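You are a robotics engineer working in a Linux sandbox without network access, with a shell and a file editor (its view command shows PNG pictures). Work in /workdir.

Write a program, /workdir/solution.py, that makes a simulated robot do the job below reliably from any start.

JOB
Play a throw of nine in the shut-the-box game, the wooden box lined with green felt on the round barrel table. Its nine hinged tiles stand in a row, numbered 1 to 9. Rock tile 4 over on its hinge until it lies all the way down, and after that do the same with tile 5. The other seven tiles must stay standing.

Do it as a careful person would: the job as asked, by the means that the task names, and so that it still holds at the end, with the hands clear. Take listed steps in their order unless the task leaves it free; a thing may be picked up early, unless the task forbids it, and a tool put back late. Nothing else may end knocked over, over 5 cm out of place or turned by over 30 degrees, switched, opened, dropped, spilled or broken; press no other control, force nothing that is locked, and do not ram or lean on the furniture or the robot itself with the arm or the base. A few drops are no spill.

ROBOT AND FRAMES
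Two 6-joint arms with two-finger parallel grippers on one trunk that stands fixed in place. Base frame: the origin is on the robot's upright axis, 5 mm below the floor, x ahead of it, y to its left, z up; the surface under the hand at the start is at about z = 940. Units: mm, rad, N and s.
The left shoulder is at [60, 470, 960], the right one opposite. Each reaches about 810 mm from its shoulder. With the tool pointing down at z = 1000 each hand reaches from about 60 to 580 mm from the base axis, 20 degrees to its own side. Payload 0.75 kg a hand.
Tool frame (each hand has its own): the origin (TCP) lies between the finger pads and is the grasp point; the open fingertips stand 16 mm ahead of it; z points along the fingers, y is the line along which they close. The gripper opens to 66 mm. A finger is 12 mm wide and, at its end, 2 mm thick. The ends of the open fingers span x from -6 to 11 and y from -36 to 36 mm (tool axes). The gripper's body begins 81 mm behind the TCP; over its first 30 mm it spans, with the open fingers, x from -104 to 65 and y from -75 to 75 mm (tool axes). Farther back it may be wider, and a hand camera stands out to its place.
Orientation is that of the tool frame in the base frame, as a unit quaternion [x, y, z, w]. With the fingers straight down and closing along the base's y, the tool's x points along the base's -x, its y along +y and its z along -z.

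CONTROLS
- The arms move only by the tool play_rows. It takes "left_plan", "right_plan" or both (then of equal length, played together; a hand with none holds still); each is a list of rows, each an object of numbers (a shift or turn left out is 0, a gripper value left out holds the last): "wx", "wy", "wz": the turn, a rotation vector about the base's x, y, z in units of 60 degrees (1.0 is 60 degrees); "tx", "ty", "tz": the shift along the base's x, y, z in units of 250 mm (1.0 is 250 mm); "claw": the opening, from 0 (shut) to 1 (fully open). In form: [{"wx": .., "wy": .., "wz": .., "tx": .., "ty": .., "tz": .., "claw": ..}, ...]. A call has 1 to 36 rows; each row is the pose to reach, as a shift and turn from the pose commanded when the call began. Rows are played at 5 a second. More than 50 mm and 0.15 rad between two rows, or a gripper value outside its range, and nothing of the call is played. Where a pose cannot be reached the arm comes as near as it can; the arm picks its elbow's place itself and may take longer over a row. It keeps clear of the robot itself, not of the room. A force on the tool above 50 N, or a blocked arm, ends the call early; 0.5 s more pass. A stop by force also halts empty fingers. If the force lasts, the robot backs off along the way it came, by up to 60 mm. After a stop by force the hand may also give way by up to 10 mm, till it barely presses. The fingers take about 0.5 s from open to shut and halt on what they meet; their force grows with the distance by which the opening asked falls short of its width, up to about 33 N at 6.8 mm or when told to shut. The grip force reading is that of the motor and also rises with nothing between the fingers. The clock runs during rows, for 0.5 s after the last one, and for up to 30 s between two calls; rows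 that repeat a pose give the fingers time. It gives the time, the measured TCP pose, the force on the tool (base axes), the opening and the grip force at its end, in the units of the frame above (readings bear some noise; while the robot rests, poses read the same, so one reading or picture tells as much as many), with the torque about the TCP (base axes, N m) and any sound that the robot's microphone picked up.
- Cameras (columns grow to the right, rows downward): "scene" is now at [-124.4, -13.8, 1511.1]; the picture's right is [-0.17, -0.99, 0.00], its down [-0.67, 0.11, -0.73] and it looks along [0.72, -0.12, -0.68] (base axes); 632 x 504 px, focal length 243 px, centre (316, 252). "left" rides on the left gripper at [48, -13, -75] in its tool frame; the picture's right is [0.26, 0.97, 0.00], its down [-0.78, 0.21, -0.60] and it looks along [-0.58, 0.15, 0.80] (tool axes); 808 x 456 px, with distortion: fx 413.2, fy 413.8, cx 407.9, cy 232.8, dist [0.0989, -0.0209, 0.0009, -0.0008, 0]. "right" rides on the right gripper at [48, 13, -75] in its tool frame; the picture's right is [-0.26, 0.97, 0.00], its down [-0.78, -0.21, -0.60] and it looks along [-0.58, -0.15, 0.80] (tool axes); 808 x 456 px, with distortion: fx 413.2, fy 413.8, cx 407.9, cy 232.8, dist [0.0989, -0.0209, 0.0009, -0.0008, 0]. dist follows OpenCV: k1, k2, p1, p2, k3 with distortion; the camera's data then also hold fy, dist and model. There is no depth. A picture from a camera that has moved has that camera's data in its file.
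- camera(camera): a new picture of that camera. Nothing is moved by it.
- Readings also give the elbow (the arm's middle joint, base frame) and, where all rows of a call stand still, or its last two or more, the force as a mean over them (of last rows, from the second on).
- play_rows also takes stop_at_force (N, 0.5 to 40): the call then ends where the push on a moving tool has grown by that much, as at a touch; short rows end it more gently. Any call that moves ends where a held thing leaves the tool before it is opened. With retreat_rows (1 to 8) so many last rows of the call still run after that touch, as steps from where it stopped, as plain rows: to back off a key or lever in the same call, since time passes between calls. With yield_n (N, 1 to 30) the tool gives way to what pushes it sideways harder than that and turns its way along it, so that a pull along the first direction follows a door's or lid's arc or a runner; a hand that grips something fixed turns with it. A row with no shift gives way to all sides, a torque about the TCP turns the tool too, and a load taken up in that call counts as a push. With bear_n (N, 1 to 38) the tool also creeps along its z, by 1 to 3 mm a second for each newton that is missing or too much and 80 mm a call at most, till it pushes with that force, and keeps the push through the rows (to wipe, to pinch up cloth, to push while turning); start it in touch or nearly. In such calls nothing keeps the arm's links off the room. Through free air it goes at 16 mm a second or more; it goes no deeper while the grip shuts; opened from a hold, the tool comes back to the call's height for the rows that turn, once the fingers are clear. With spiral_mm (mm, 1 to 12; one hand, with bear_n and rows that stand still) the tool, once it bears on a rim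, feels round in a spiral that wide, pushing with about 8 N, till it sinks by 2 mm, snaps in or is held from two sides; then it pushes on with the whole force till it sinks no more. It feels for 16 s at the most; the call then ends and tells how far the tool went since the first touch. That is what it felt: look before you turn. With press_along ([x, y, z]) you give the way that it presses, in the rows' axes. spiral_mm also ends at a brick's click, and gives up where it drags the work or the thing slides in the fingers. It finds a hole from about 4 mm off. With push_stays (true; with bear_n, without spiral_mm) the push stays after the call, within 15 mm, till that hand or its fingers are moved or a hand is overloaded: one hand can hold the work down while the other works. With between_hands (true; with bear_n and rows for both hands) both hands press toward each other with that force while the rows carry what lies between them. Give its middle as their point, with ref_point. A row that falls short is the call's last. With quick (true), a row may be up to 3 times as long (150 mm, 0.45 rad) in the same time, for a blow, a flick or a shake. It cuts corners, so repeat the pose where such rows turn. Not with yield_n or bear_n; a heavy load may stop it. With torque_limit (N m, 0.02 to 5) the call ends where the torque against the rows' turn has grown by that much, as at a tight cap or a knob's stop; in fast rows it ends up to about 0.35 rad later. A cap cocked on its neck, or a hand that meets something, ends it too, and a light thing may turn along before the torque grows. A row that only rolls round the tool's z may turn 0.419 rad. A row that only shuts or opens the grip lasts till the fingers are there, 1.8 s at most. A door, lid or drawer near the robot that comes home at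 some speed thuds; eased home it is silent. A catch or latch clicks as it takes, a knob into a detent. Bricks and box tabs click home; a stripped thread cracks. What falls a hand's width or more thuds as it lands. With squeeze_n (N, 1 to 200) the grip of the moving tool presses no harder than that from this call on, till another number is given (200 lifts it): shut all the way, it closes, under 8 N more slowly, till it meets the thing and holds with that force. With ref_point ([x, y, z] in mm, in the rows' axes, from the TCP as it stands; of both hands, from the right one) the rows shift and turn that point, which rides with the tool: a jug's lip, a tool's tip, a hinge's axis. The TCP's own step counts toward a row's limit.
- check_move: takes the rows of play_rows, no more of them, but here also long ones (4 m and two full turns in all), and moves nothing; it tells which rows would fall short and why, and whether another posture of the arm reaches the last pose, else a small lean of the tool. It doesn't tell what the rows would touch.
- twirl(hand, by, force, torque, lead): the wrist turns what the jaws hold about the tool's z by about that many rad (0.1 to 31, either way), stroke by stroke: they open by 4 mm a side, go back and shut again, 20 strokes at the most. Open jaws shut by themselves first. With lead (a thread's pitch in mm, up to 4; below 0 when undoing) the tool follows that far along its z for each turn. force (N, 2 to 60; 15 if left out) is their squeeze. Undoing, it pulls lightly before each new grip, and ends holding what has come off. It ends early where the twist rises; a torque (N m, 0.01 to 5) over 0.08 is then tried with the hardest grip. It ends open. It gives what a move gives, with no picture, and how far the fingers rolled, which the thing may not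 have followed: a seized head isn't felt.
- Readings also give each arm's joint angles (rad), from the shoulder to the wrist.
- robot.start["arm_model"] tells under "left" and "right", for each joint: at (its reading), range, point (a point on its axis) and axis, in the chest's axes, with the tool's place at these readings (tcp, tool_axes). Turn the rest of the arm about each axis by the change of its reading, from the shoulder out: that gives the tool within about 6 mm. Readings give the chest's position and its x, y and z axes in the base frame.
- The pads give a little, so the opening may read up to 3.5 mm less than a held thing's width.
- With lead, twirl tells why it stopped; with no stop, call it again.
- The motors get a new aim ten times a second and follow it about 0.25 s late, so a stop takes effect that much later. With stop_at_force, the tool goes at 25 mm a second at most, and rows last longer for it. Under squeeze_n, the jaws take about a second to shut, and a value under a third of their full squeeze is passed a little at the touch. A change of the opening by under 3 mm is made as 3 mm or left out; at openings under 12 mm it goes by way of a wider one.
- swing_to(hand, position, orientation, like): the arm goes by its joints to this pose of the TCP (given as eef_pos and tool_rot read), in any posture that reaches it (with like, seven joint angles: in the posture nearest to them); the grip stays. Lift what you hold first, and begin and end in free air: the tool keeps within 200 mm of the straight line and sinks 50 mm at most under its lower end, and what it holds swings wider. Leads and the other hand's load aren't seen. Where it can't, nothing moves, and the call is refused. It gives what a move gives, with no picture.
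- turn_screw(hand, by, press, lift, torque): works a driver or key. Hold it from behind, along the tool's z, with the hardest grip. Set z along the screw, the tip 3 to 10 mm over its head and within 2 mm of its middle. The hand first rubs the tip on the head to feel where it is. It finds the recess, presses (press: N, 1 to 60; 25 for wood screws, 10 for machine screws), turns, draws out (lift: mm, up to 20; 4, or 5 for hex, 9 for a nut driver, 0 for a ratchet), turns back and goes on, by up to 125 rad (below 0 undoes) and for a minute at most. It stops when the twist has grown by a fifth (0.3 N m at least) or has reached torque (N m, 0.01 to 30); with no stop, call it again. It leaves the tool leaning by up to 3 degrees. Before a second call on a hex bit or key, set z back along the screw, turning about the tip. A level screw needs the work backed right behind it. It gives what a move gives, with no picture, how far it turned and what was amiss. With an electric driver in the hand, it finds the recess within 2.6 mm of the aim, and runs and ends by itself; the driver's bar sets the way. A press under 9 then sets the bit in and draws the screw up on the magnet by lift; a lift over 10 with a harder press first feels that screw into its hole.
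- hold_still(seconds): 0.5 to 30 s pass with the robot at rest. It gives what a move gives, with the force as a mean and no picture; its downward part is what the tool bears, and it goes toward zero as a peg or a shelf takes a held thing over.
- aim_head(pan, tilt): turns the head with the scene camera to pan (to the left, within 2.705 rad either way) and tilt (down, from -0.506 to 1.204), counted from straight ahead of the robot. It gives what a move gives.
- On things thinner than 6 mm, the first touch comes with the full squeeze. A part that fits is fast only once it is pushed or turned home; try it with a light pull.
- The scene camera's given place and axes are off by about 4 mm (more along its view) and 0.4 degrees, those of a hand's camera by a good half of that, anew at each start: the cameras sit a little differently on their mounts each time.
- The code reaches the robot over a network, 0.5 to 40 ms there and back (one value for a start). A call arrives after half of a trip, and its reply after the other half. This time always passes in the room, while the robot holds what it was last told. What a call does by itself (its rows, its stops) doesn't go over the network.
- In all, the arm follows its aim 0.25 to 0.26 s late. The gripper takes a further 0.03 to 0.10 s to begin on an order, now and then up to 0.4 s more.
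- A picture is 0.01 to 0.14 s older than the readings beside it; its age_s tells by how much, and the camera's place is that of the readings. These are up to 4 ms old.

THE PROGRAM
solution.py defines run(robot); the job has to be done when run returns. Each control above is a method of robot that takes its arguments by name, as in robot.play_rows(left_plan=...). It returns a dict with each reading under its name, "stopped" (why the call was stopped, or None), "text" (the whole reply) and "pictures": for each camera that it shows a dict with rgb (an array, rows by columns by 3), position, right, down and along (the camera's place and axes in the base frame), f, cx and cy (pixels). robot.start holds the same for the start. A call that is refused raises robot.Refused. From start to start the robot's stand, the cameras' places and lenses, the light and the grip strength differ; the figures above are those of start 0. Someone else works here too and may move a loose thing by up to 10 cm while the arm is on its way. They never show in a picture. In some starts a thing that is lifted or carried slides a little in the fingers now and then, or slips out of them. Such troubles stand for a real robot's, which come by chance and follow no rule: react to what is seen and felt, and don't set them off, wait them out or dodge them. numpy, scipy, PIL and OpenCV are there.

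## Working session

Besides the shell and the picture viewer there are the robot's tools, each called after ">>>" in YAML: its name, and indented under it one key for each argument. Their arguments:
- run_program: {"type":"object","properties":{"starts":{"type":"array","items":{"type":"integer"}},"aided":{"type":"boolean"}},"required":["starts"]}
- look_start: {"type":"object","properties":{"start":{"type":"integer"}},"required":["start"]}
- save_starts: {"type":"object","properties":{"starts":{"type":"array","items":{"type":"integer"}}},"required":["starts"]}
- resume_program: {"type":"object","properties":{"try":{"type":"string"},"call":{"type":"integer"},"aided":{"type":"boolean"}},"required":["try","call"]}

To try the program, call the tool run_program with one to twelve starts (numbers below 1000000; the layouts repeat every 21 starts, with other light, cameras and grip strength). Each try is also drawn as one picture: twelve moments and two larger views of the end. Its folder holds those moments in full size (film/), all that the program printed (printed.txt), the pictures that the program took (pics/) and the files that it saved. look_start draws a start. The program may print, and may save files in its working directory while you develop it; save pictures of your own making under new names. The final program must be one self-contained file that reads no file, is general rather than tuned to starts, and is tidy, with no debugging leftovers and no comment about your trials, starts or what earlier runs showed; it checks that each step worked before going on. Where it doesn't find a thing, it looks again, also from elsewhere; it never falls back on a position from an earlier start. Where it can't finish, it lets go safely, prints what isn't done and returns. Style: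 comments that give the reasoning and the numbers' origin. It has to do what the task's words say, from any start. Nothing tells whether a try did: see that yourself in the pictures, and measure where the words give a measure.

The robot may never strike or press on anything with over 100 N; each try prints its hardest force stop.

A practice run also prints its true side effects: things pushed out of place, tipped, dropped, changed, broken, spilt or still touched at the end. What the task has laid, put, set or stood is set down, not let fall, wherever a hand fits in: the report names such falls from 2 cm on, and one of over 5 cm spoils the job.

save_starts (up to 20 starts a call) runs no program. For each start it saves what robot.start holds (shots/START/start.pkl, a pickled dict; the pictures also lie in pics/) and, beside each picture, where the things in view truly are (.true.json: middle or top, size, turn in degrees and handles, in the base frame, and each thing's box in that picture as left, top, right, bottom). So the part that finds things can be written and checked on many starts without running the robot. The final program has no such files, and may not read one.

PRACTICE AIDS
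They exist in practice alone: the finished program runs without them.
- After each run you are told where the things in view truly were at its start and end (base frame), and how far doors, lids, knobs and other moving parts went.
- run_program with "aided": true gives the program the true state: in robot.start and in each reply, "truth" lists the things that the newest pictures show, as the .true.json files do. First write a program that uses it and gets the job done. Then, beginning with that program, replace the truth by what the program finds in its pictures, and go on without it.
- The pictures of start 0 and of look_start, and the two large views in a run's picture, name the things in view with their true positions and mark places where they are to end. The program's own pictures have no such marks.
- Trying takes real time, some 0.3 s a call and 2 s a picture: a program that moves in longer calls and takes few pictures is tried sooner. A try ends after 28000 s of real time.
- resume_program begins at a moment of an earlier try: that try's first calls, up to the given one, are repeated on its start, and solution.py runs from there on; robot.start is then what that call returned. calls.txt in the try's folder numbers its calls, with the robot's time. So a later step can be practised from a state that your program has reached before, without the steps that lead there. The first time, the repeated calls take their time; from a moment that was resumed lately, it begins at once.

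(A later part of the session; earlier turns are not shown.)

View /workdir/runs/025_start1003/film.png

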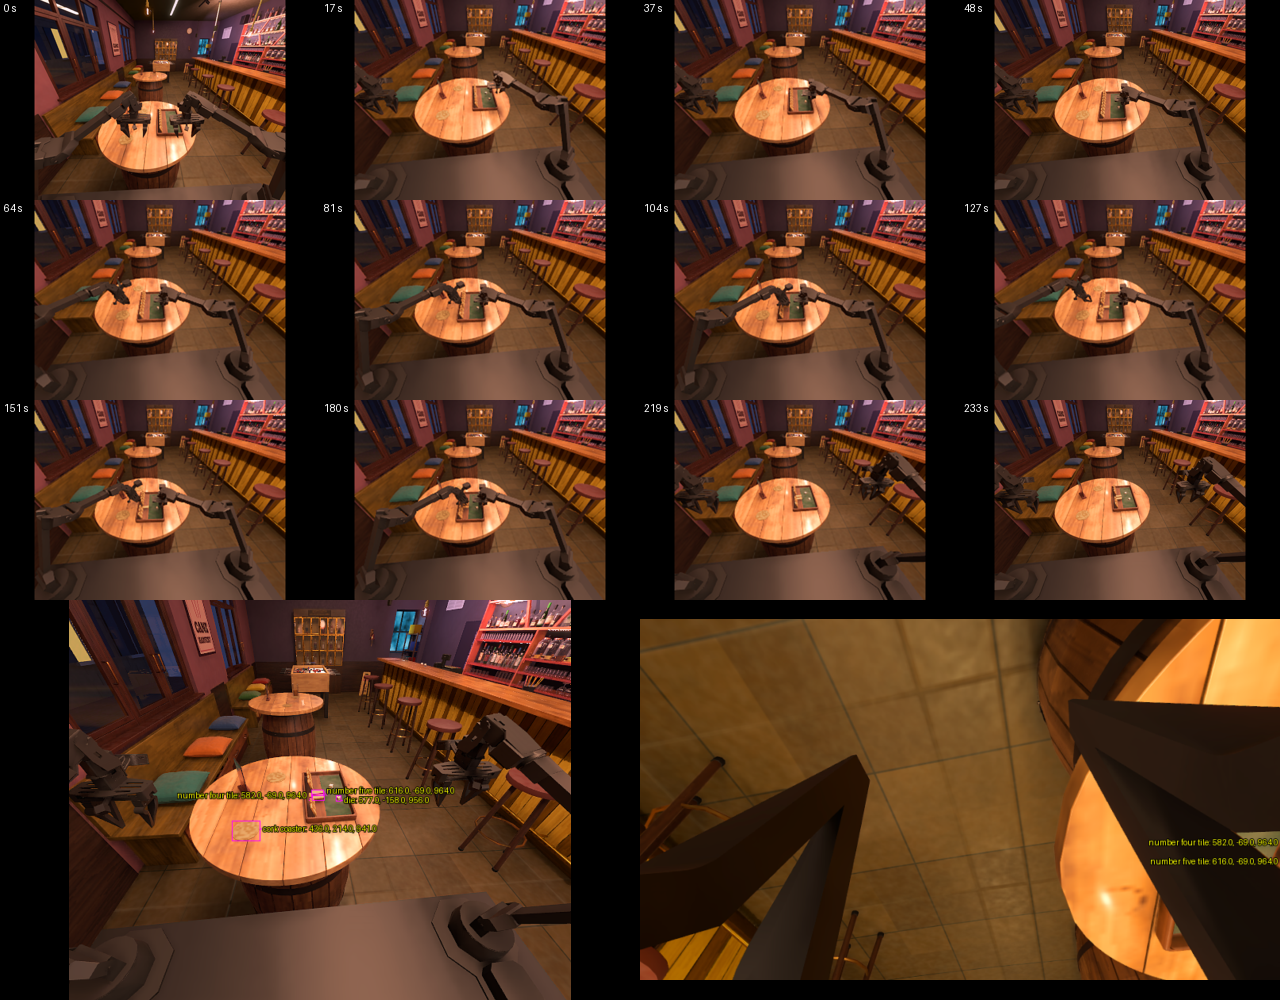

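>>> run_program:
  starts: [1006,1007,1008,1009,1010,1011,1012,1013]
  aided: false

```text
start 1006: the program ran to its end; ended at 225 s after 178 calls; force stops 0; side effects: none; picture: runs/026_start1006/film.png
truly, at the start (base frame, mm): number four tile middle [581.0, 4.0, 973.0], turned to -0.0 degrees (shut 0.0, open 105.0); number five tile middle [615.0, 3.0, 973.0], turned to -0.0 degrees (shut 0.0, open 105.0); number one tile middle [479.0, 6.0, 973.0], turned to -0.0 degrees (shut 0.0, open 105.0); number two tile middle [513.0, 5.0, 973.0], turned to -0.0 degrees (shut 0.0, open 105.0); cork coaster middle [431.0, 260.0, 933.0], turned 179.0 degrees; number three tile middle [547.0, 5.0, 973.0], turned to -0.0 degrees (shut 0.0, open 105.0); die middle [572.0, -113.0, 947.0], turned -156.0 degrees; dice game middle [613.0, -64.0, 946.0], turned -1.0 degrees; number six tile middle [649.0, 2.0, 973.0], turned to -0.0 degrees (shut 0.0, open 105.0); die middle [663.0, -95.0, 947.0], turned -116.0 degrees; number seven tile middle [683.0, 2.0, 973.0], turned to -0.0 degrees (shut 0.0, open 105.0)
truly, at the end (base frame, mm): number four tile middle [583.0, -22.0, 955.0], turned to 105.0 degrees (shut 0.0, open 105.0); number five tile middle [616.0, -23.0, 955.0], turned to 105.0 degrees (shut 0.0, open 105.0); cork coaster middle [431.0, 260.0, 933.0], turned 179.0 degrees; table menu middle [672.0, 305.0, 1009.0], turned -151.0 degrees
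truly, parts that move: number four tile turns from 0 (shut) to 105 (open) degrees: -0 at the start, -0 to 105 on the way, 105 at the end; number five tile turns from 0 (shut) to 105 (open) degrees: -0 at the start, -0 to 105 on the way, 105 at the end; number one tile turns from 0 (shut) to 105 (open) degrees: -0 at the start, -0 to -0 on the way, -0 at the end; number two tile turns from 0 (shut) to 105 (open) degrees: -0 at the start, -0 to -0 on the way, -0 at the end; number three tile turns from 0 (shut) to 105 (open) degrees: -0 at the start, -0 to -0 on the way, -0 at the end; number six tile turns from 0 (shut) to 105 (open) degrees: -0 at the start, -0 to -0 on the way, -0 at the end; number seven tile turns from 0 (shut) to 105 (open) degrees: -0 at the start, -0 to -0 on the way, -0 at the end; number eight tile turns from 0 (shut) to 105 (open) degrees: -0 at the start, -0 to -0 on the way, -0 at the end
Done: tiles 4 and 5 lie down and the others stand.

start 1007: the program ran to its end; ended at 289 s after 231 calls; force stops 0; side effects: none; picture: runs/026_start1007/film.png
truly, at the start (base frame, mm): number four tile middle [546.0, -45.0, 975.0], turned to -0.0 degrees (shut 0.0, open 105.0); number five tile middle [580.0, -48.0, 975.0], turned to -0.0 degrees (shut 0.0, open 105.0); number one tile middle [445.0, -35.0, 975.0], turned to -0.0 degrees (shut 0.0, open 105.0); number two tile middle [479.0, -38.0, 975.0], turned to -0.0 degrees (shut 0.0, open 105.0); cork coaster middle [415.0, 222.0, 935.0], turned 174.0 degrees; number three tile middle [512.0, -42.0, 975.0], turned to -0.0 degrees (shut 0.0, open 105.0); die middle [529.0, -161.0, 949.0], turned -161.0 degrees; dice game middle [574.0, -115.0, 948.0], turned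 -6.0 degrees; number six tile middle [614.0, -52.0, 975.0], turned to -0.0 degrees (shut 0.0, open 105.0); die middle [620.0, -150.0, 949.0], turned -121.0 degrees; number seven tile middle [648.0, -55.0, 975.0], turned to -0.0 degrees (shut 0.0, open 105.0); table menu middle [659.0, 248.0, 1011.0], turned -156.0 degrees; number eight tile middle [682.0, -58.0, 975.0], turned to -0.0 degrees (shut 0.0, open 105.0)
truly, at the end (base frame, mm): number four tile middle [534.0, -71.0, 957.0], turned to 105.0 degrees (shut 0.0, open 105.0); number five tile middle [568.0, -75.0, 957.0], turned to 105.0 degrees (shut 0.0, open 105.0); cork coaster middle [415.0, 222.0, 935.0], turned 174.0 degrees; die middle [520.0, -160.0, 949.0], turned -161.0 degrees; number one tile middle [436.0, -32.0, 975.0], turned to -0.0 degrees (shut 0.0, open 105.0); table menu middle [659.0, 248.0, 1011.0], turned -156.0 degrees; number two tile middle [470.0, -36.0, 975.0], turned to -0.0 degrees (shut 0.0, open 105.0)
truly, parts that move: number four tile turns from 0 (shut) to 105 (open) degrees: -0 at the start, -0 to 105 on the way, 105 at the end; number five tile turns from 0 (shut) to 105 (open) degrees: -0 at the start, -0 to 105 on the way, 105 at the end; number one tile turns from 0 (shut) to 105 (open) degrees: -0 at the start, -0 to -0 on the way, -0 at the end; number two tile turns from 0 (shut) to 105 (open) degrees: -0 at the start, -0 to -0 on the way, -0 at the end; number three tile turns from 0 (shut) to 105 (open) degrees: -0 at the start, -0 to -0 on the way, -0 at the end; number six tile turns from 0 (shut) to 105 (open) degrees: -0 at the start, -0 to -0 on the way, -0 at the end; number seven tile turns from 0 (shut) to 105 (open) degrees: -0 at the start,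 -0 to -0 on the way, -0 at the end; number eight tile turns from 0 (shut) to 105 (open) degrees: -0 at the start, -0 to -0 on the way, -0 at the end
Done: tiles 4 and 5 lie down and the others stand.

start 1008: the program ran to its end; ended at 302 s after 250 calls; force stops 0; side effects: none; picture: runs/026_start1008/film.png
truly, at the start (base frame, mm): number four tile middle [567.0, -62.0, 982.0], turned to -0.0 degrees (shut 0.0, open 105.0); number five tile middle [600.0, -65.0, 982.0], turned to -0.0 degrees (shut 0.0, open 105.0); number one tile middle [465.0, -53.0, 982.0], turned to -0.0 degrees (shut 0.0, open 105.0); number two tile middle [499.0, -56.0, 982.0], turned to -0.0 degrees (shut 0.0, open 105.0); number three tile middle [533.0, -59.0, 982.0], turned to -0.0 degrees (shut 0.0, open 105.0); die middle [550.0, -178.0, 956.0], turned -160.0 degrees; cork coaster middle [434.0, 204.0, 942.0], turned 175.0 degrees; dice game middle [594.0, -132.0, 955.0], turned -5.0 degrees; number six tile middle [634.0, -68.0, 982.0], turned to -0.0 degrees (shut 0.0, open 105.0); die middle [641.0, -167.0, 956.0], turned -120.0 degrees; number seven tile middle [668.0, -71.0, 982.0], turned to -0.0 degrees (shut 0.0, open 105.0)
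truly, at the end (base frame, mm): number four tile middle [561.0, -86.0, 964.0], turned to 105.0 degrees (shut 0.0, open 105.0); number five tile middle [595.0, -89.0, 964.0], turned to 105.0 degrees (shut 0.0, open 105.0); cork coaster middle [434.0, 204.0, 942.0], turned 175.0 degrees; die middle [549.0, -174.0, 956.0], turned -160.0 degrees; number one tile middle [462.0, -49.0, 982.0], turned to -0.0 degrees (shut 0.0, open 105.0); number two tile middle [496.0, -52.0, 982.0], turned to -0.0 degrees (shut 0.0, open 105.0)
truly, parts that move: number four tile turns from 0 (shut) to 105 (open) degrees: -0 at the start, -0 to 105 on the way, 105 at the end; number five tile turns from 0 (shut) to 105 (open) degrees: -0 at the start, -0 to 105 on the way, 105 at the end; number one tile turns from 0 (shut) to 105 (open) degrees: -0 at the start, -0 to -0 on the way, -0 at the end; number two tile turns from 0 (shut) to 105 (open) degrees: -0 at the start, -0 to -0 on the way, -0 at the end; number three tile turns from 0 (shut) to 105 (open) degrees: -0 at the start, -0 to -0 on the way, -0 at the end; number six tile turns from 0 (shut) to 105 (open) degrees: -0 at the start, -0 to -0 on the way, -0 at the end; number seven tile turns from 0 (shut) to 105 (open) degrees: -0 at the start, -0 to -0 on the way, -0 at the end; number eight tile turns from 0 (shut) to 105 (open) degrees: -0 at the start, -0 to -0 on the way, -0 at the end
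Done: tiles 4 and 5 lie down and the others stand.

start 1009: the program ran to its end; ended at 224 s after 176 calls; force stops 0; side effects: none; picture: runs/026_start1009/film.png
truly, at the start (base frame, mm): number four tile middle [577.0, -9.0, 981.0], turned to -0.0 degrees (shut 0.0, open 105.0); number five tile middle [611.0, -7.0, 981.0], turned to -0.0 degrees (shut 0.0, open 105.0); number one tile middle [475.0, -13.0, 981.0], turned to -0.0 degrees (shut 0.0, open 105.0); cork coaster middle [410.0, 237.0, 940.0], turned -178.0 degrees; number two tile middle [509.0, -12.0, 981.0], turned to -0.0 degrees (shut 0.0, open 105.0); number three tile middle [543.0, -10.0, 981.0], turned to -0.0 degrees (shut 0.0, open 105.0); die middle [576.0, -126.0, 955.0], turned -153.0 degrees; dice game middle [614.0, -75.0, 954.0], turned 2.0 degrees; number six tile middle [645.0, -6.0, 981.0], turned to -0.0 degrees (shut 0.0, open 105.0); die middle [666.0, -102.0, 955.0], turned -113.0 degrees
truly, at the end (base frame, mm): number four tile middle [577.0, -37.0, 963.0], turned to 105.0 degrees (shut 0.0, open 105.0); number five tile middle [611.0, -35.0, 963.0], turned to 105.0 degrees (shut 0.0, open 105.0); cork coaster middle [410.0, 237.0, 940.0], turned -178.0 degrees; table menu middle [648.0, 297.0, 1017.0], turned -148.0 degrees
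truly, parts that move: number four tile turns from 0 (shut) to 105 (open) degrees: -0 at the start, -0 to 105 on the way, 105 at the end; number five tile turns from 0 (shut) to 105 (open) degrees: -0 at the start, -0 to 105 on the way, 105 at the end; number one tile turns from 0 (shut) to 105 (open) degrees: -0 at the start, -0 to -0 on the way, -0 at the end; number two tile turns from 0 (shut) to 105 (open) degrees: -0 at the start, -0 to -0 on the way, -0 at the end; number three tile turns from 0 (shut) to 105 (open) degrees: -0 at the start, -0 to -0 on the way, -0 at the end; number six tile turns from 0 (shut) to 105 (open) degrees: -0 at the start, -0 to -0 on the way, -0 at the end; number seven tile turns from 0 (shut) to 105 (open) degrees: -0 at the start, -0 to -0 on the way, -0 at the end; number eight tile turns from 0 (shut) to 105 (open) degrees: -0 at the start, -0 to -0 on the way, -0 at the end
Done: tiles 4 and 5 lie down and the others stand.

start 1010: the program ran to its end; ended at 229 s after 174 calls; force stops 0; side effects: none; picture: runs/026_start1010/film.png
truly, at the start (base frame, mm): number four tile middle [576.0, 3.0, 969.0], turned to -0.0 degrees (shut 0.0, open 105.0); number five tile middle [610.0, 4.0, 969.0], turned to -0.0 degrees (shut 0.0, open 105.0); cork coaster middle [416.0, 253.0, 929.0], turned -179.0 degrees; number one tile middle [474.0, 1.0, 969.0], turned to -0.0 degrees (shut 0.0, open 105.0); number two tile middle [508.0, 2.0, 969.0], turned to -0.0 degrees (shut 0.0, open 105.0); number three tile middle [542.0, 3.0, 969.0], turned to -0.0 degrees (shut 0.0, open 105.0); die middle [572.0, -114.0, 943.0], turned -154.0 degrees; dice game middle [611.0, -64.0, 942.0], turned 1.0 degrees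; number six tile middle [644.0, 4.0, 969.0], turned to -0.0 degrees (shut 0.0, open 105.0); table menu middle [655.0, 307.0, 1005.0], turned -149.0 degrees; die middle [662.0, -93.0, 943.0], turned -114.0 degrees; number seven tile middle [678.0, 5.0, 969.0], turned to -0.0 degrees (shut 0.0, open 105.0)
truly, at the end (base frame, mm): number four tile middle [579.0, -24.0, 951.0], turned to 105.0 degrees (shut 0.0, open 105.0); number five tile middle [613.0, -23.0, 951.0], turned to 105.0 degrees (shut 0.0, open 105.0); cork coaster middle [416.0, 253.0, 929.0], turned -179.0 degrees; table menu middle [655.0, 307.0, 1005.0], turned -149.0 degrees
truly, parts that move: number four tile turns from 0 (shut) to 105 (open) degrees: -0 at the start, -0 to 105 on the way, 105 at the end; number five tile turns from 0 (shut) to 105 (open) degrees: -0 at the start, -0 to 105 on the way, 105 at the end; number one tile turns from 0 (shut) to 105 (open) degrees: -0 at the start, -0 to -0 on the way, -0 at the end; number two tile turns from 0 (shut) to 105 (open) degrees: -0 at the start, -0 to -0 on the way, -0 at the end; number three tile turns from 0 (shut) to 105 (open) degrees: -0 at the start, -0 to -0 on the way, -0 at the end; number six tile turns from 0 (shut) to 105 (open) degrees: -0 at the start, -0 to -0 on the way, -0 at the end; number seven tile turns from 0 (shut) to 105 (open) degrees: -0 at the start, -0 to -0 on the way, -0 at the end; number eight tile turns from 0 (shut) to 105 (open) degrees: -0 at the start, -0 to -0 on the way, -0 at the end
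Done: tiles 4 and 5 lie down and the others stand.

start 1011: the program ran to its end; ended at 225 s after 177 calls; force stops 0; side effects: none; picture: runs/026_start1011/film.png
truly, at the start (base frame, mm): number four tile middle [531.0, 35.0, 976.0], turned to -0.0 degrees (shut 0.0, open 105.0); number five tile middle [565.0, 38.0, 976.0], turned to -0.0 degrees (shut 0.0, open 105.0); cork coaster middle [347.0, 268.0, 936.0], turned -173.0 degrees; number one tile middle [430.0, 23.0, 976.0], turned to -0.0 degrees (shut 0.0, open 105.0); number two tile middle [464.0, 27.0, 976.0], turned to -0.0 degrees (shut 0.0, open 105.0); number three tile middle [497.0, 31.0, 976.0], turned to -0.0 degrees (shut 0.0, open 105.0); die middle [539.0, -83.0, 951.0], turned -148.0 degrees; table menu middle [580.0, 345.0, 1013.0], turned -143.0 degrees; number six tile middle [599.0, 42.0, 976.0], turned to -0.0 degrees (shut 0.0, open 105.0); dice game middle [573.0, -28.0, 950.0], turned 7.0 degrees; number seven tile middle [633.0, 46.0, 976.0], turned to -0.0 degrees (shut 0.0, open 105.0); die middle [626.0, -52.0, 951.0], turned -108.0 degrees; number eight tile middle [666.0, 50.0, 976.0], turned to -0.0 degrees (shut 0.0, open 105.0); number nine tile middle [700.0, 54.0, 976.0], turned to -0.0 degrees (shut 0.0, open 105.0)
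truly, at the end (base frame, mm): number four tile middle [537.0, 11.0, 959.0], turned to 105.0 degrees (shut 0.0, open 105.0); number five tile middle [571.0, 15.0, 959.0], turned to 105.0 degrees (shut 0.0, open 105.0); cork coaster middle [347.0, 268.0, 936.0], turned -173.0 degrees; table menu middle [580.0, 345.0, 1013.0], turned -143.0 degrees; number one tile middle [432.0, 27.0, 976.0], turned to -0.0 degrees (shut 0.0, open 105.0)
truly, parts that move: number four tile turns from 0 (shut) to 105 (open) degrees: -0 at the start, -0 to 105 on the way, 105 at the end; number five tile turns from 0 (shut) to 105 (open) degrees: -0 at the start, -0 to 105 on the way, 105 at the end; number one tile turns from 0 (shut) to 105 (open) degrees: -0 at the start, -0 to -0 on the way, -0 at the end; number two tile turns from 0 (shut) to 105 (open) degrees: -0 at the start, -0 to -0 on the way, -0 at the end; number three tile turns from 0 (shut) to 105 (open) degrees: -0 at the start, -0 to -0 on the way, -0 at the end; number six tile turns from 0 (shut) to 105 (open) degrees: -0 at the start, -0 to -0 on the way, -0 at the end; number seven tile turns from 0 (shut) to 105 (open) degrees: -0 at the start, -0 to -0 on the way, -0 at the end; number eight tile turns from 0 (shut) to 105 (open) degrees: -0 at the start, -0 to -0 on the way, -0 at the end
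Done: tiles 4 and 5 lie down and the others stand.

start 1012: the program ran to its end; ended at 214 s after 169 calls; force stops 0; side effects: none; picture: runs/026_start1012/film.png
truly, at the start (base frame, mm): number four tile middle [534.0, -23.0, 969.0], turned to -0.0 degrees (shut 0.0, open 105.0); number five tile middle [568.0, -26.0, 969.0], turned to -0.0 degrees (shut 0.0, open 105.0); number one tile middle [433.0, -15.0, 969.0], turned to -0.0 degrees (shut 0.0, open 105.0); number two tile middle [466.0, -18.0, 969.0], turned to -0.0 degrees (shut 0.0, open 105.0); cork coaster middle [399.0, 241.0, 929.0], turned 175.0 degrees; number three tile middle [500.0, -20.0, 969.0], turned to -0.0 degrees (shut 0.0, open 105.0); die middle [519.0, -139.0, 943.0], turned -160.0 degrees; dice game middle [563.0, -93.0, 942.0], turned -5.0 degrees; number six tile middle [602.0, -28.0, 969.0], turned to -0.0 degrees (shut 0.0, open 105.0); die middle [610.0, -127.0, 943.0], turned -120.0 degrees; number seven tile middle [636.0, -31.0, 969.0], turned to -0.0 degrees (shut 0.0, open 105.0); table menu middle [642.0, 272.0, 1005.0], turned -155.0 degrees; number eight tile middle [670.0, -34.0, 969.0], turned to -0.0 degrees (shut 0.0, open 105.0)
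truly, at the end (base frame, mm): number four tile middle [529.0, -49.0, 951.0], turned to 105.0 degrees (shut 0.0, open 105.0); number five tile middle [562.0, -52.0, 951.0], turned to 105.0 degrees (shut 0.0, open 105.0); cork coaster middle [399.0, 241.0, 929.0], turned 175.0 degrees; die middle [516.0, -138.0, 943.0], turned -159.0 degrees; table menu middle [642.0, 272.0, 1005.0], turned -155.0 degrees; number one tile middle [429.0, -14.0, 969.0], turned to -0.0 degrees (shut 0.0, open 105.0)
truly, parts that move: number four tile turns from 0 (shut) to 105 (open) degrees: -0 at the start, -0 to 105 on the way, 105 at the end; number five tile turns from 0 (shut) to 105 (open) degrees: -0 at the start, -0 to 105 on the way, 105 at the end; number one tile turns from 0 (shut) to 105 (open) degrees: -0 at the start, -0 to -0 on the way, -0 at the end; number two tile turns from 0 (shut) to 105 (open) degrees: -0 at the start, -0 to -0 on the way, -0 at the end; number three tile turns from 0 (shut) to 105 (open) degrees: -0 at the start, -0 to -0 on the way, -0 at the end; number six tile turns from 0 (shut) to 105 (open) degrees: -0 at the start, -0 to -0 on the way, -0 at the end; number seven tile turns from 0 (shut) to 105 (open) degrees: -0 at the start, -0 to -0 on the way, -0 at the end; number eight tile turns from 0 (shut) to 105 (open) degrees: -0 at the start, -0 to -0 on the way, -0 at the end
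Done: tiles 4 and 5 lie down and the others stand.

start 1013: the program ran to its end; ended at 275 s after 227 calls; force stops 0; side effects: none; picture: runs/026_start1013/film.png
truly, at the start (base frame, mm): number four tile middle [494.0, 15.0, 971.0], turned to -0.0 degrees (shut 0.0, open 105.0); number five tile middle [528.0, 13.0, 971.0], turned to -0.0 degrees (shut 0.0, open 105.0); number one tile middle [392.0, 22.0, 971.0], turned to -0.0 degrees (shut 0.0, open 105.0); number two tile middle [426.0, 20.0, 971.0], turned to -0.0 degrees (shut 0.0, open 105.0); number three tile middle [460.0, 17.0, 971.0], turned to -0.0 degrees (shut 0.0, open 105.0); cork coaster middle [354.0, 277.0, 931.0], turned 176.0 degrees; die middle [480.0, -101.0, 946.0], turned -159.0 degrees; dice game middle [523.0, -54.0, 945.0], turned -4.0 degrees; number six tile middle [561.0, 11.0, 971.0], turned to -0.0 degrees (shut 0.0, open 105.0); die middle [571.0, -87.0, 946.0], turned -119.0 degrees; number seven tile middle [595.0, 9.0, 971.0], turned to -0.0 degrees (shut 0.0, open 105.0); number eight tile middle [629.0, 7.0, 971.0], turned to -0.0 degrees (shut 0.0, open 105.0); table menu middle [597.0, 312.0, 1008.0], turned -154.0 degrees; number nine tile middle [663.0, 4.0, 971.0], turned to -0.0 degrees (shut 0.0, open 105.0)
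truly, at the end (base frame, mm): number four tile middle [491.0, -5.0, 953.0], turned to 105.0 degrees (shut 0.0, open 105.0); number five tile middle [525.0, -7.0, 953.0], turned to 105.0 degrees (shut 0.0, open 105.0); cork coaster middle [354.0, 277.0, 931.0], turned 176.0 degrees; table menu middle [597.0, 312.0, 1008.0], turned -154.0 degrees; die middle [479.0, -97.0, 946.0], turned -159.0 degrees; number one tile middle [391.0, 30.0, 971.0], turned to -0.0 degrees (shut 0.0, open 105.0); number two tile middle [425.0, 28.0, 971.0], turned to -0.0 degrees (shut 0.0, open 105.0)
truly, parts that move: number four tile turns from 0 (shut) to 105 (open) degrees: -0 at the start, -0 to 105 on the way, 105 at the end; number five tile turns from 0 (shut) to 105 (open) degrees: -0 at the start, -0 to 105 on the way, 105 at the end; number one tile turns from 0 (shut) to 105 (open) degrees: -0 at the start, -0 to -0 on the way, -0 at the end; number two tile turns from 0 (shut) to 105 (open) degrees: -0 at the start, -0 to -0 on the way, -0 at the end; number three tile turns from 0 (shut) to 105 (open) degrees: -0 at the start, -0 to 0.1 on the way, 0.1 at the end; number six tile turns from 0 (shut) to 105 (open) degrees: -0 at the start, -0 to -0 on the way, -0 at the end; number seven tile turns from 0 (shut) to 105 (open) degrees: -0 at the start, -0 to -0 on the way, -0 at the end; number eight tile turns from 0 (shut) to 105 (open) degrees: -0 at the start, -0 to -0 on the way, -0 at the end
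Done: tiles 4 and 5 lie down and the others stand.
```

```bash
cd /workdir && ls runs/026_start1013/pics | tail -8; python3 - <<'E'
import glob, cv2, numpy as np
ims=[]
for d in sorted(glob.glob('runs/025_*')+glob.glob('runs/026_*')):
    f=sorted(glob.glob(d+'/pics/*right.png'))[-1]
    im=cv2.resize(cv2.imread(f),None,fx=0.62,fy=0.62,interpolation=cv2.INTER_AREA)
    cv2.putText(im,d[-4:],(5,22),0,0.8,(255,255,255),2); ims.append(im)
while len(ims)%3: ims.append(ims[0]*0)
cv2.imwrite('/tmp/final_rows.png',np.vstack([np.hstack(ims[i:i+3]) for i in range(0,len(ims),3)]))
E
for s in 1006 1007 1008 1013; do echo == $s; grep -n "claw" runs/026_start$s/calls.txt | cut -c1-110; done; head -5 runs/026_start1013/calls.txt | cut -c1-200
```

```text
239_left.json
239_left.png
243_scene.json
243_scene.png
255_scene.json
255_scene.png
258_right.json
258_right.png
== 1006
== 1007
== 1008
== 1013
1 2.8 s play_rows
2 5.5 s play_rows
3 6.6 s aim_head
4 6.6 s camera
5 11.6 s play_rows
```

View /tmp/final_rows.png

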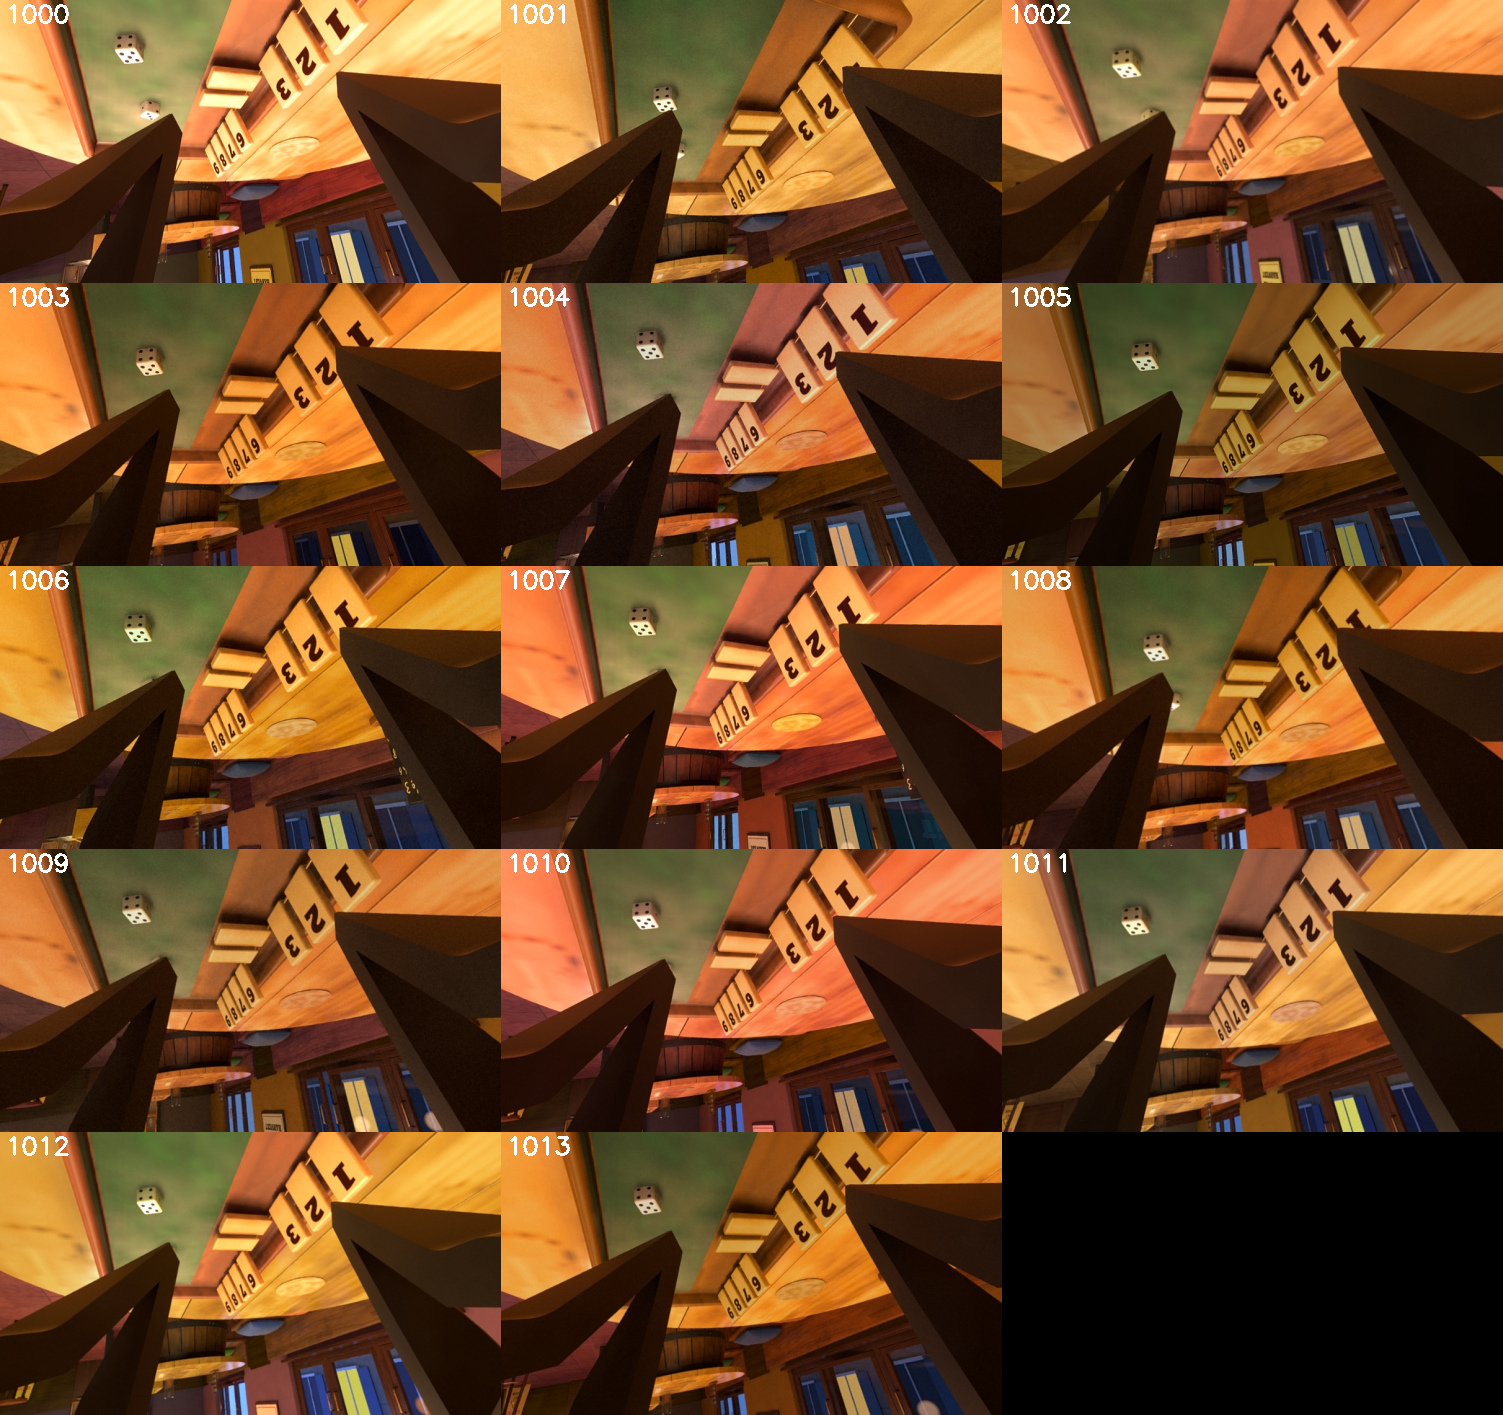

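>>> run_program:
  starts: [1014,1015,1016,1017,1018,1019,1020]
  aided: false

```text
start 1014: the program ran to its end; ended at 227 s after 182 calls; force stops 0; side effects: none; picture: runs/027_start1014/film.png
truly, at the start (base frame, mm): number four tile middle [551.0, -55.0, 982.0], turned to -0.0 degrees (shut 0.0, open 105.0); number five tile middle [585.0, -58.0, 982.0], turned to -0.0 degrees (shut 0.0, open 105.0); cork coaster middle [411.0, 206.0, 941.0], turned 176.0 degrees; number one tile middle [450.0, -49.0, 982.0], turned to -0.0 degrees (shut 0.0, open 105.0); number two tile middle [483.0, -51.0, 982.0], turned to -0.0 degrees (shut 0.0, open 105.0); number three tile middle [517.0, -53.0, 982.0], turned to -0.0 degrees (shut 0.0, open 105.0); die middle [538.0, -172.0, 956.0], turned -159.0 degrees; dice game middle [581.0, -125.0, 955.0], turned -4.0 degrees; number six tile middle [619.0, -60.0, 982.0], turned to -0.0 degrees (shut 0.0, open 105.0); die middle [629.0, -158.0, 956.0], turned -119.0 degrees; table menu middle [654.0, 242.0, 1018.0], turned -154.0 degrees; number seven tile middle [653.0, -62.0, 982.0], turned to -0.0 degrees (shut 0.0, open 105.0)
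truly, at the end (base frame, mm): number four tile middle [551.0, -86.0, 964.0], turned to 105.0 degrees (shut 0.0, open 105.0); number five tile middle [585.0, -88.0, 964.0], turned to 105.0 degrees (shut 0.0, open 105.0); cork coaster middle [411.0, 206.0, 941.0], turned 176.0 degrees; die middle [540.0, -174.0, 956.0], turned -159.0 degrees; number one tile middle [451.0, -51.0, 982.0], turned to -0.0 degrees (shut 0.0, open 105.0); number two tile middle [485.0, -53.0, 982.0], turned to -0.0 degrees (shut 0.0, open 105.0)
truly, parts that move: number four tile turns from 0 (shut) to 105 (open) degrees: -0 at the start, -0 to 105 on the way, 105 at the end; number five tile turns from 0 (shut) to 105 (open) degrees: -0 at the start, -0 to 105 on the way, 105 at the end; number one tile turns from 0 (shut) to 105 (open) degrees: -0 at the start, -0 to -0 on the way, -0 at the end; number two tile turns from 0 (shut) to 105 (open) degrees: -0 at the start, -0 to -0 on the way, -0 at the end; number three tile turns from 0 (shut) to 105 (open) degrees: -0 at the start, -0 to -0 on the way, -0 at the end; number six tile turns from 0 (shut) to 105 (open) degrees: -0 at the start, -0 to -0 on the way, -0 at the end; number seven tile turns from 0 (shut) to 105 (open) degrees: -0 at the start, -0 to -0 on the way, -0 at the end; number eight tile turns from 0 (shut) to 105 (open) degrees: -0 at the start, -0 to -0 on the way, -0 at the end
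Done: tiles 4 and 5 lie down and the others stand.

start 1015: the program ran to its end; ended at 224 s after 181 calls; force stops 0; side effects: none; picture: runs/027_start1015/film.png
truly, at the start (base frame, mm): number four tile middle [593.0, 23.0, 985.0], turned to -0.0 degrees (shut 0.0, open 105.0); number five tile middle [627.0, 25.0, 985.0], turned to -0.0 degrees (shut 0.0, open 105.0); number one tile middle [492.0, 16.0, 985.0], turned to -0.0 degrees (shut 0.0, open 105.0); number two tile middle [526.0, 18.0, 985.0], turned to -0.0 degrees (shut 0.0, open 105.0); cork coaster middle [421.0, 265.0, 944.0], turned -176.0 degrees; number three tile middle [559.0, 21.0, 985.0], turned to -0.0 degrees (shut 0.0, open 105.0); die middle [595.0, -94.0, 959.0], turned -151.0 degrees; dice game middle [632.0, -42.0, 958.0], turned 4.0 degrees; number six tile middle [661.0, 27.0, 985.0], turned to -0.0 degrees (shut 0.0, open 105.0); die middle [684.0, -68.0, 959.0], turned -111.0 degrees
truly, at the end (base frame, mm): number four tile middle [598.0, -8.0, 967.0], turned to 105.0 degrees (shut 0.0, open 105.0); number five tile middle [632.0, -5.0, 967.0], turned to 105.0 degrees (shut 0.0, open 105.0); cork coaster middle [421.0, 265.0, 944.0], turned -176.0 degrees; table menu middle [657.0, 331.0, 1021.0], turned -146.0 degrees
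truly, parts that move: number four tile turns from 0 (shut) to 105 (open) degrees: -0 at the start, -0 to 105 on the way, 105 at the end; number five tile turns from 0 (shut) to 105 (open) degrees: -0 at the start, -0 to 105 on the way, 105 at the end; number one tile turns from 0 (shut) to 105 (open) degrees: -0 at the start, -0 to -0 on the way, -0 at the end; number two tile turns from 0 (shut) to 105 (open) degrees: -0 at the start, -0 to -0 on the way, -0 at the end; number three tile turns from 0 (shut) to 105 (open) degrees: -0 at the start, -0 to -0 on the way, -0 at the end; number six tile turns from 0 (shut) to 105 (open) degrees: -0 at the start, -0 to -0 on the way, -0 at the end; number seven tile turns from 0 (shut) to 105 (open) degrees: -0 at the start, -0 to -0 on the way, -0 at the end; number eight tile turns from 0 (shut) to 105 (open) degrees: -0 at the start, -0 to -0 on the way, -0 at the end
Done: tiles 4 and 5 lie down and the others stand.

start 1016: the program ran to its end; ended at 217 s after 169 calls; force stops 0; side effects: none; picture: runs/027_start1016/film.png
truly, at the start (base frame, mm): number four tile middle [526.0, 34.0, 969.0], turned to -0.0 degrees (shut 0.0, open 105.0); number five tile middle [560.0, 35.0, 969.0], turned to -0.0 degrees (shut 0.0, open 105.0); number one tile middle [424.0, 34.0, 969.0], turned to -0.0 degrees (shut 0.0, open 105.0); cork coaster middle [368.0, 286.0, 929.0], turned -180.0 degrees; number two tile middle [458.0, 34.0, 969.0], turned to -0.0 degrees (shut 0.0, open 105.0); number three tile middle [492.0, 34.0, 969.0], turned to -0.0 degrees (shut 0.0, open 105.0); die middle [521.0, -83.0, 943.0], turned -155.0 degrees; dice game middle [560.0, -32.0, 942.0], turned 0.0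 degrees; number six tile middle [594.0, 35.0, 969.0], turned to -0.0 degrees (shut 0.0, open 105.0); table menu middle [607.0, 338.0, 1005.0], turned -150.0 degrees; number seven tile middle [628.0, 35.0, 969.0], turned to -0.0 degrees (shut 0.0, open 105.0); die middle [610.0, -62.0, 943.0], turned -115.0 degrees; number eight tile middle [662.0, 36.0, 969.0], turned to -0.0 degrees (shut 0.0, open 105.0); number nine tile middle [696.0, 36.0, 969.0], turned to -0.0 degrees (shut 0.0, open 105.0)
truly, at the end (base frame, mm): number four tile middle [526.0, 6.0, 951.0], turned to 105.0 degrees (shut 0.0, open 105.0); number five tile middle [560.0, 5.0, 951.0], turned to 105.0 degrees (shut 0.0, open 105.0); cork coaster middle [368.0, 286.0, 929.0], turned -180.0 degrees; table menu middle [607.0, 338.0, 1005.0], turned -150.0 degrees; number one tile middle [424.0, 34.0, 969.0], turned to -0.0 degrees (shut 0.0, open 105.0); number two tile middle [458.0, 34.0, 969.0], turned to -0.0 degrees (shut 0.0, open 105.0)
truly, parts that move: number four tile turns from 0 (shut) to 105 (open) degrees: -0 at the start, -0 to 105 on the way, 105 at the end; number five tile turns from 0 (shut) to 105 (open) degrees: -0 at the start, -0 to 105 on the way, 105 at the end; number one tile turns from 0 (shut) to 105 (open) degrees: -0 at the start, -0 to -0 on the way, -0 at the end; number two tile turns from 0 (shut) to 105 (open) degrees: -0 at the start, -0 to -0 on the way, -0 at the end; number three tile turns from 0 (shut) to 105 (open) degrees: -0 at the start, -0 to -0 on the way, -0 at the end; number six tile turns from 0 (shut) to 105 (open) degrees: -0 at the start, -0 to -0 on the way, -0 at the end; number seven tile turns from 0 (shut) to 105 (open) degrees: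 -0 at the start, -0 to -0 on the way, -0 at the end; number eight tile turns from 0 (shut) to 105 (open) degrees: -0 at the start, -0 to -0 on the way, -0 at the end
Done: tiles 4 and 5 lie down and the others stand.

start 1017: the program ran to its end; ended at 215 s after 169 calls; force stops 0; side effects: none; picture: runs/027_start1017/film.png
truly, at the start (base frame, mm): number four tile middle [519.0, -6.0, 970.0], turned to -0.0 degrees (shut 0.0, open 105.0); number five tile middle [553.0, -7.0, 970.0], turned to -0.0 degrees (shut 0.0, open 105.0); number one tile middle [417.0, -3.0, 970.0], turned to -0.0 degrees (shut 0.0, open 105.0); number two tile middle [451.0, -4.0, 970.0], turned to -0.0 degrees (shut 0.0, open 105.0); cork coaster middle [371.0, 251.0, 929.0], turned 178.0 degrees; number three tile middle [485.0, -5.0, 970.0], turned to -0.0 degrees (shut 0.0, open 105.0); die middle [509.0, -123.0, 944.0], turned -157.0 degrees; dice game middle [551.0, -74.0, 943.0], turned -2.0 degrees; number six tile middle [587.0, -8.0, 970.0], turned to -0.0 degrees (shut 0.0, open 105.0); die middle [600.0, -106.0, 944.0], turned -117.0 degrees; number seven tile middle [621.0, -9.0, 970.0], turned to -0.0 degrees (shut 0.0, open 105.0); table menu middle [612.0, 294.0, 1006.0], turned -152.0 degrees; number eight tile middle [655.0, -10.0, 970.0], turned to -0.0 degrees (shut 0.0, open 105.0)
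truly, at the end (base frame, mm): number four tile middle [516.0, -30.0, 952.0], turned to 105.0 degrees (shut 0.0, open 105.0); number five tile middle [550.0, -31.0, 952.0], turned to 105.0 degrees (shut 0.0, open 105.0); cork coaster middle [371.0, 251.0, 929.0], turned 178.0 degrees; table menu middle [612.0, 294.0, 1006.0], turned -152.0 degrees; die middle [508.0, -120.0, 944.0], turned -156.0 degrees
truly, parts that move: number four tile turns from 0 (shut) to 105 (open) degrees: -0 at the start, -0 to 105 on the way, 105 at the end; number five tile turns from 0 (shut) to 105 (open) degrees: -0 at the start, -0 to 105 on the way, 105 at the end; number one tile turns from 0 (shut) to 105 (open) degrees: -0 at the start, -0 to -0 on the way, -0 at the end; number two tile turns from 0 (shut) to 105 (open) degrees: -0 at the start, -0 to -0 on the way, -0 at the end; number three tile turns from 0 (shut) to 105 (open) degrees: -0 at the start, -0 to -0 on the way, -0 at the end; number six tile turns from 0 (shut) to 105 (open) degrees: -0 at the start, -0 to -0 on the way, -0 at the end; number seven tile turns from 0 (shut) to 105 (open) degrees: -0 at the start, -0 to -0 on the way, -0 at the end; number eight tile turns from 0 (shut) to 105 (open) degrees: -0 at the start, -0 to -0 on the way, -0 at the end
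Done: tiles 4 and 5 lie down and the others stand.

start 1018: the program ran to its end; ended at 341 s after 286 calls; force stops 0; side effects: none; picture: runs/027_start1018/film.png
truly, at the start (base frame, mm): number four tile middle [519.0, 58.0, 984.0], turned to -0.0 degrees (shut 0.0, open 105.0); number five tile middle [553.0, 58.0, 984.0], turned to -0.0 degrees (shut 0.0, open 105.0); number one tile middle [417.0, 57.0, 984.0], turned to -0.0 degrees (shut 0.0, open 105.0); cork coaster middle [361.0, 309.0, 944.0], turned -180.0 degrees; number two tile middle [451.0, 57.0, 984.0], turned to -0.0 degrees (shut 0.0, open 105.0); number three tile middle [485.0, 57.0, 984.0], turned to -0.0 degrees (shut 0.0, open 105.0); die middle [513.0, -60.0, 958.0], turned -155.0 degrees; dice game middle [553.0, -9.0, 957.0], turned 0.0 degrees; number six tile middle [587.0, 58.0, 984.0], turned to -0.0 degrees (shut 0.0, open 105.0); die middle [603.0, -39.0, 958.0], turned -115.0 degrees; table menu middle [600.0, 361.0, 1020.0], turned -150.0 degrees; number seven tile middle [621.0, 58.0, 984.0], turned to -0.0 degrees (shut 0.0, open 105.0); number eight tile middle [655.0, 59.0, 984.0], turned to -0.0 degrees (shut 0.0, open 105.0); number nine tile middle [689.0, 59.0, 984.0], turned to -0.0 degrees (shut 0.0, open 105.0)
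truly, at the end (base frame, mm): number four tile middle [517.0, 29.0, 966.0], turned to 105.0 degrees (shut 0.0, open 105.0); number five tile middle [551.0, 29.0, 966.0], turned to 105.0 degrees (shut 0.0, open 105.0); cork coaster middle [361.0, 309.0, 944.0], turned -180.0 degrees; table menu middle [600.0, 361.0, 1020.0], turned -150.0 degrees; number one tile middle [415.0, 56.0, 984.0], turned to -0.0 degrees (shut 0.0, open 105.0); number two tile middle [449.0, 56.0, 984.0], turned to -0.0 degrees (shut 0.0, open 105.0); number three tile middle [483.0, 57.0, 984.0], turned to -0.0 degrees (shut 0.0, open 105.0)
truly, parts that move: number four tile turns from 0 (shut) to 105 (open) degrees: -0 at the start, -0 to 105 on the way, 105 at the end; number five tile turns from 0 (shut) to 105 (open) degrees: -0 at the start, -0 to 105 on the way, 105 at the end; number one tile turns from 0 (shut) to 105 (open) degrees: -0 at the start, -0 to -0 on the way, -0 at the end; number two tile turns from 0 (shut) to 105 (open) degrees: -0 at the start, -0 to -0 on the way, -0 at the end; number three tile turns from 0 (shut) to 105 (open) degrees: -0 at the start, -0 to -0 on the way, -0 at the end; number six tile turns from 0 (shut) to 105 (open) degrees: -0 at the start, -0 to -0 on the way, -0 at the end; number seven tile turns from 0 (shut) to 105 (open) degrees: -0 at the start, -0 to -0 on the way, -0 at the end; number eight tile turns from 0 (shut) to 105 (open) degrees: -0 at the start, -0 to -0 on the way, -0 at the end
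Done: tiles 4 and 5 lie down and the others stand.

start 1019: the program ran to its end; ended at 226 s after 176 calls; force stops 0; side effects: none; picture: runs/027_start1019/film.png
truly, at the start (base frame, mm): number four tile middle [565.0, 26.0, 982.0], turned to -0.0 degrees (shut 0.0, open 105.0); number five tile middle [599.0, 27.0, 982.0], turned to -0.0 degrees (shut 0.0, open 105.0); number one tile middle [463.0, 22.0, 982.0], turned to -0.0 degrees (shut 0.0, open 105.0); cork coaster middle [401.0, 273.0, 942.0], turned -178.0 degrees; number two tile middle [497.0, 23.0, 982.0], turned to -0.0 degrees (shut 0.0, open 105.0); number three tile middle [531.0, 24.0, 982.0], turned to -0.0 degrees (shut 0.0, open 105.0); die middle [563.0, -92.0, 957.0], turned -153.0 degrees; dice game middle [601.0, -40.0, 956.0], turned 2.0 degrees; number six tile middle [633.0, 28.0, 982.0], turned to -0.0 degrees (shut 0.0, open 105.0); die middle [652.0, -69.0, 957.0], turned -113.0 degrees; number seven tile middle [667.0, 29.0, 982.0], turned to -0.0 degrees (shut 0.0, open 105.0)
truly, at the end (base frame, mm): number four tile middle [565.0, 1.0, 964.0], turned to 105.0 degrees (shut 0.0, open 105.0); number five tile middle [599.0, 3.0, 964.0], turned to 105.0 degrees (shut 0.0, open 105.0); cork coaster middle [401.0, 273.0, 942.0], turned -178.0 degrees; table menu middle [639.0, 331.0, 1019.0], turned -148.0 degrees
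truly, parts that move: number four tile turns from 0 (shut) to 105 (open) degrees: -0 at the start, -0 to 105 on the way, 105 at the end; number five tile turns from 0 (shut) to 105 (open) degrees: -0 at the start, -0 to 105 on the way, 105 at the end; number one tile turns from 0 (shut) to 105 (open) degrees: -0 at the start, -0 to -0 on the way, -0 at the end; number two tile turns from 0 (shut) to 105 (open) degrees: -0 at the start, -0 to -0 on the way, -0 at the end; number three tile turns from 0 (shut) to 105 (open) degrees: -0 at the start, -0 to -0 on the way, -0 at the end; number six tile turns from 0 (shut) to 105 (open) degrees: -0 at the start, -0 to -0 on the way, -0 at the end; number seven tile turns from 0 (shut) to 105 (open) degrees: -0 at the start, -0 to -0 on the way, -0 at the end; number eight tile turns from 0 (shut) to 105 (open) degrees: -0 at the start, -0 to -0 on the way, -0 at the end
Done: tiles 4 and 5 lie down and the others stand.

start 1020: the program ran to its end; ended at 220 s after 178 calls; force stops 0; side effects: none; picture: runs/027_start1020/film.png
truly, at the start (base frame, mm): number four tile middle [520.0, -11.0, 975.0], turned to -0.0 degrees (shut 0.0, open 105.0); number five tile middle [554.0, -14.0, 975.0], turned to -0.0 degrees (shut 0.0, open 105.0); number one tile middle [419.0, 1.0, 975.0], turned to -0.0 degrees (shut 0.0, open 105.0); number two tile middle [452.0, -3.0, 975.0], turned to -0.0 degrees (shut 0.0, open 105.0); die middle [501.0, -126.0, 949.0], turned -161.0 degrees; cork coaster middle [393.0, 258.0, 934.0], turned 174.0 degrees; number three tile middle [486.0, -7.0, 975.0], turned to -0.0 degrees (shut 0.0, open 105.0); dice game middle [547.0, -81.0, 948.0], turned -6.0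 degrees; die middle [593.0, -116.0, 949.0], turned -121.0 degrees; number six tile middle [588.0, -18.0, 975.0], turned to -0.0 degrees (shut 0.0, open 105.0); number seven tile middle [621.0, -22.0, 975.0], turned to -0.0 degrees (shut 0.0, open 105.0); number eight tile middle [655.0, -25.0, 975.0], turned to -0.0 degrees (shut 0.0, open 105.0); table menu middle [637.0, 281.0, 1011.0], turned -156.0 degrees; number nine tile middle [689.0, -29.0, 975.0], turned to -0.0 degrees (shut 0.0, open 105.0)
truly, at the end (base frame, mm): number four tile middle [514.0, -37.0, 957.0], turned to 105.0 degrees (shut 0.0, open 105.0); number five tile middle [548.0, -40.0, 957.0], turned to 105.0 degrees (shut 0.0, open 105.0); cork coaster middle [393.0, 258.0, 934.0], turned 174.0 degrees; die middle [499.0, -125.0, 949.0], turned -161.0 degrees; table menu middle [637.0, 281.0, 1011.0], turned -156.0 degrees
truly, parts that move: number four tile turns from 0 (shut) to 105 (open) degrees: -0 at the start, -0 to 105 on the way, 105 at the end; number five tile turns from 0 (shut) to 105 (open) degrees: -0 at the start, -0 to 105 on the way, 105 at the end; number one tile turns from 0 (shut) to 105 (open) degrees: -0 at the start, -0 to -0 on the way, -0 at the end; number two tile turns from 0 (shut) to 105 (open) degrees: -0 at the start, -0 to -0 on the way, -0 at the end; number three tile turns from 0 (shut) to 105 (open) degrees: -0 at the start, -0 to -0 on the way, -0 at the end; number six tile turns from 0 (shut) to 105 (open) degrees: -0 at the start, -0 to -0 on the way, -0 at the end; number seven tile turns from 0 (shut) to 105 (open) degrees: -0 at the start, -0 to -0 on the way, -0 at the end; number eight tile turns from 0 (shut) to 105 (open) degrees: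 -0 at the start, -0 to -0 on the way, -0 at the end
Done: tiles 4 and 5 lie down and the others stand.
```

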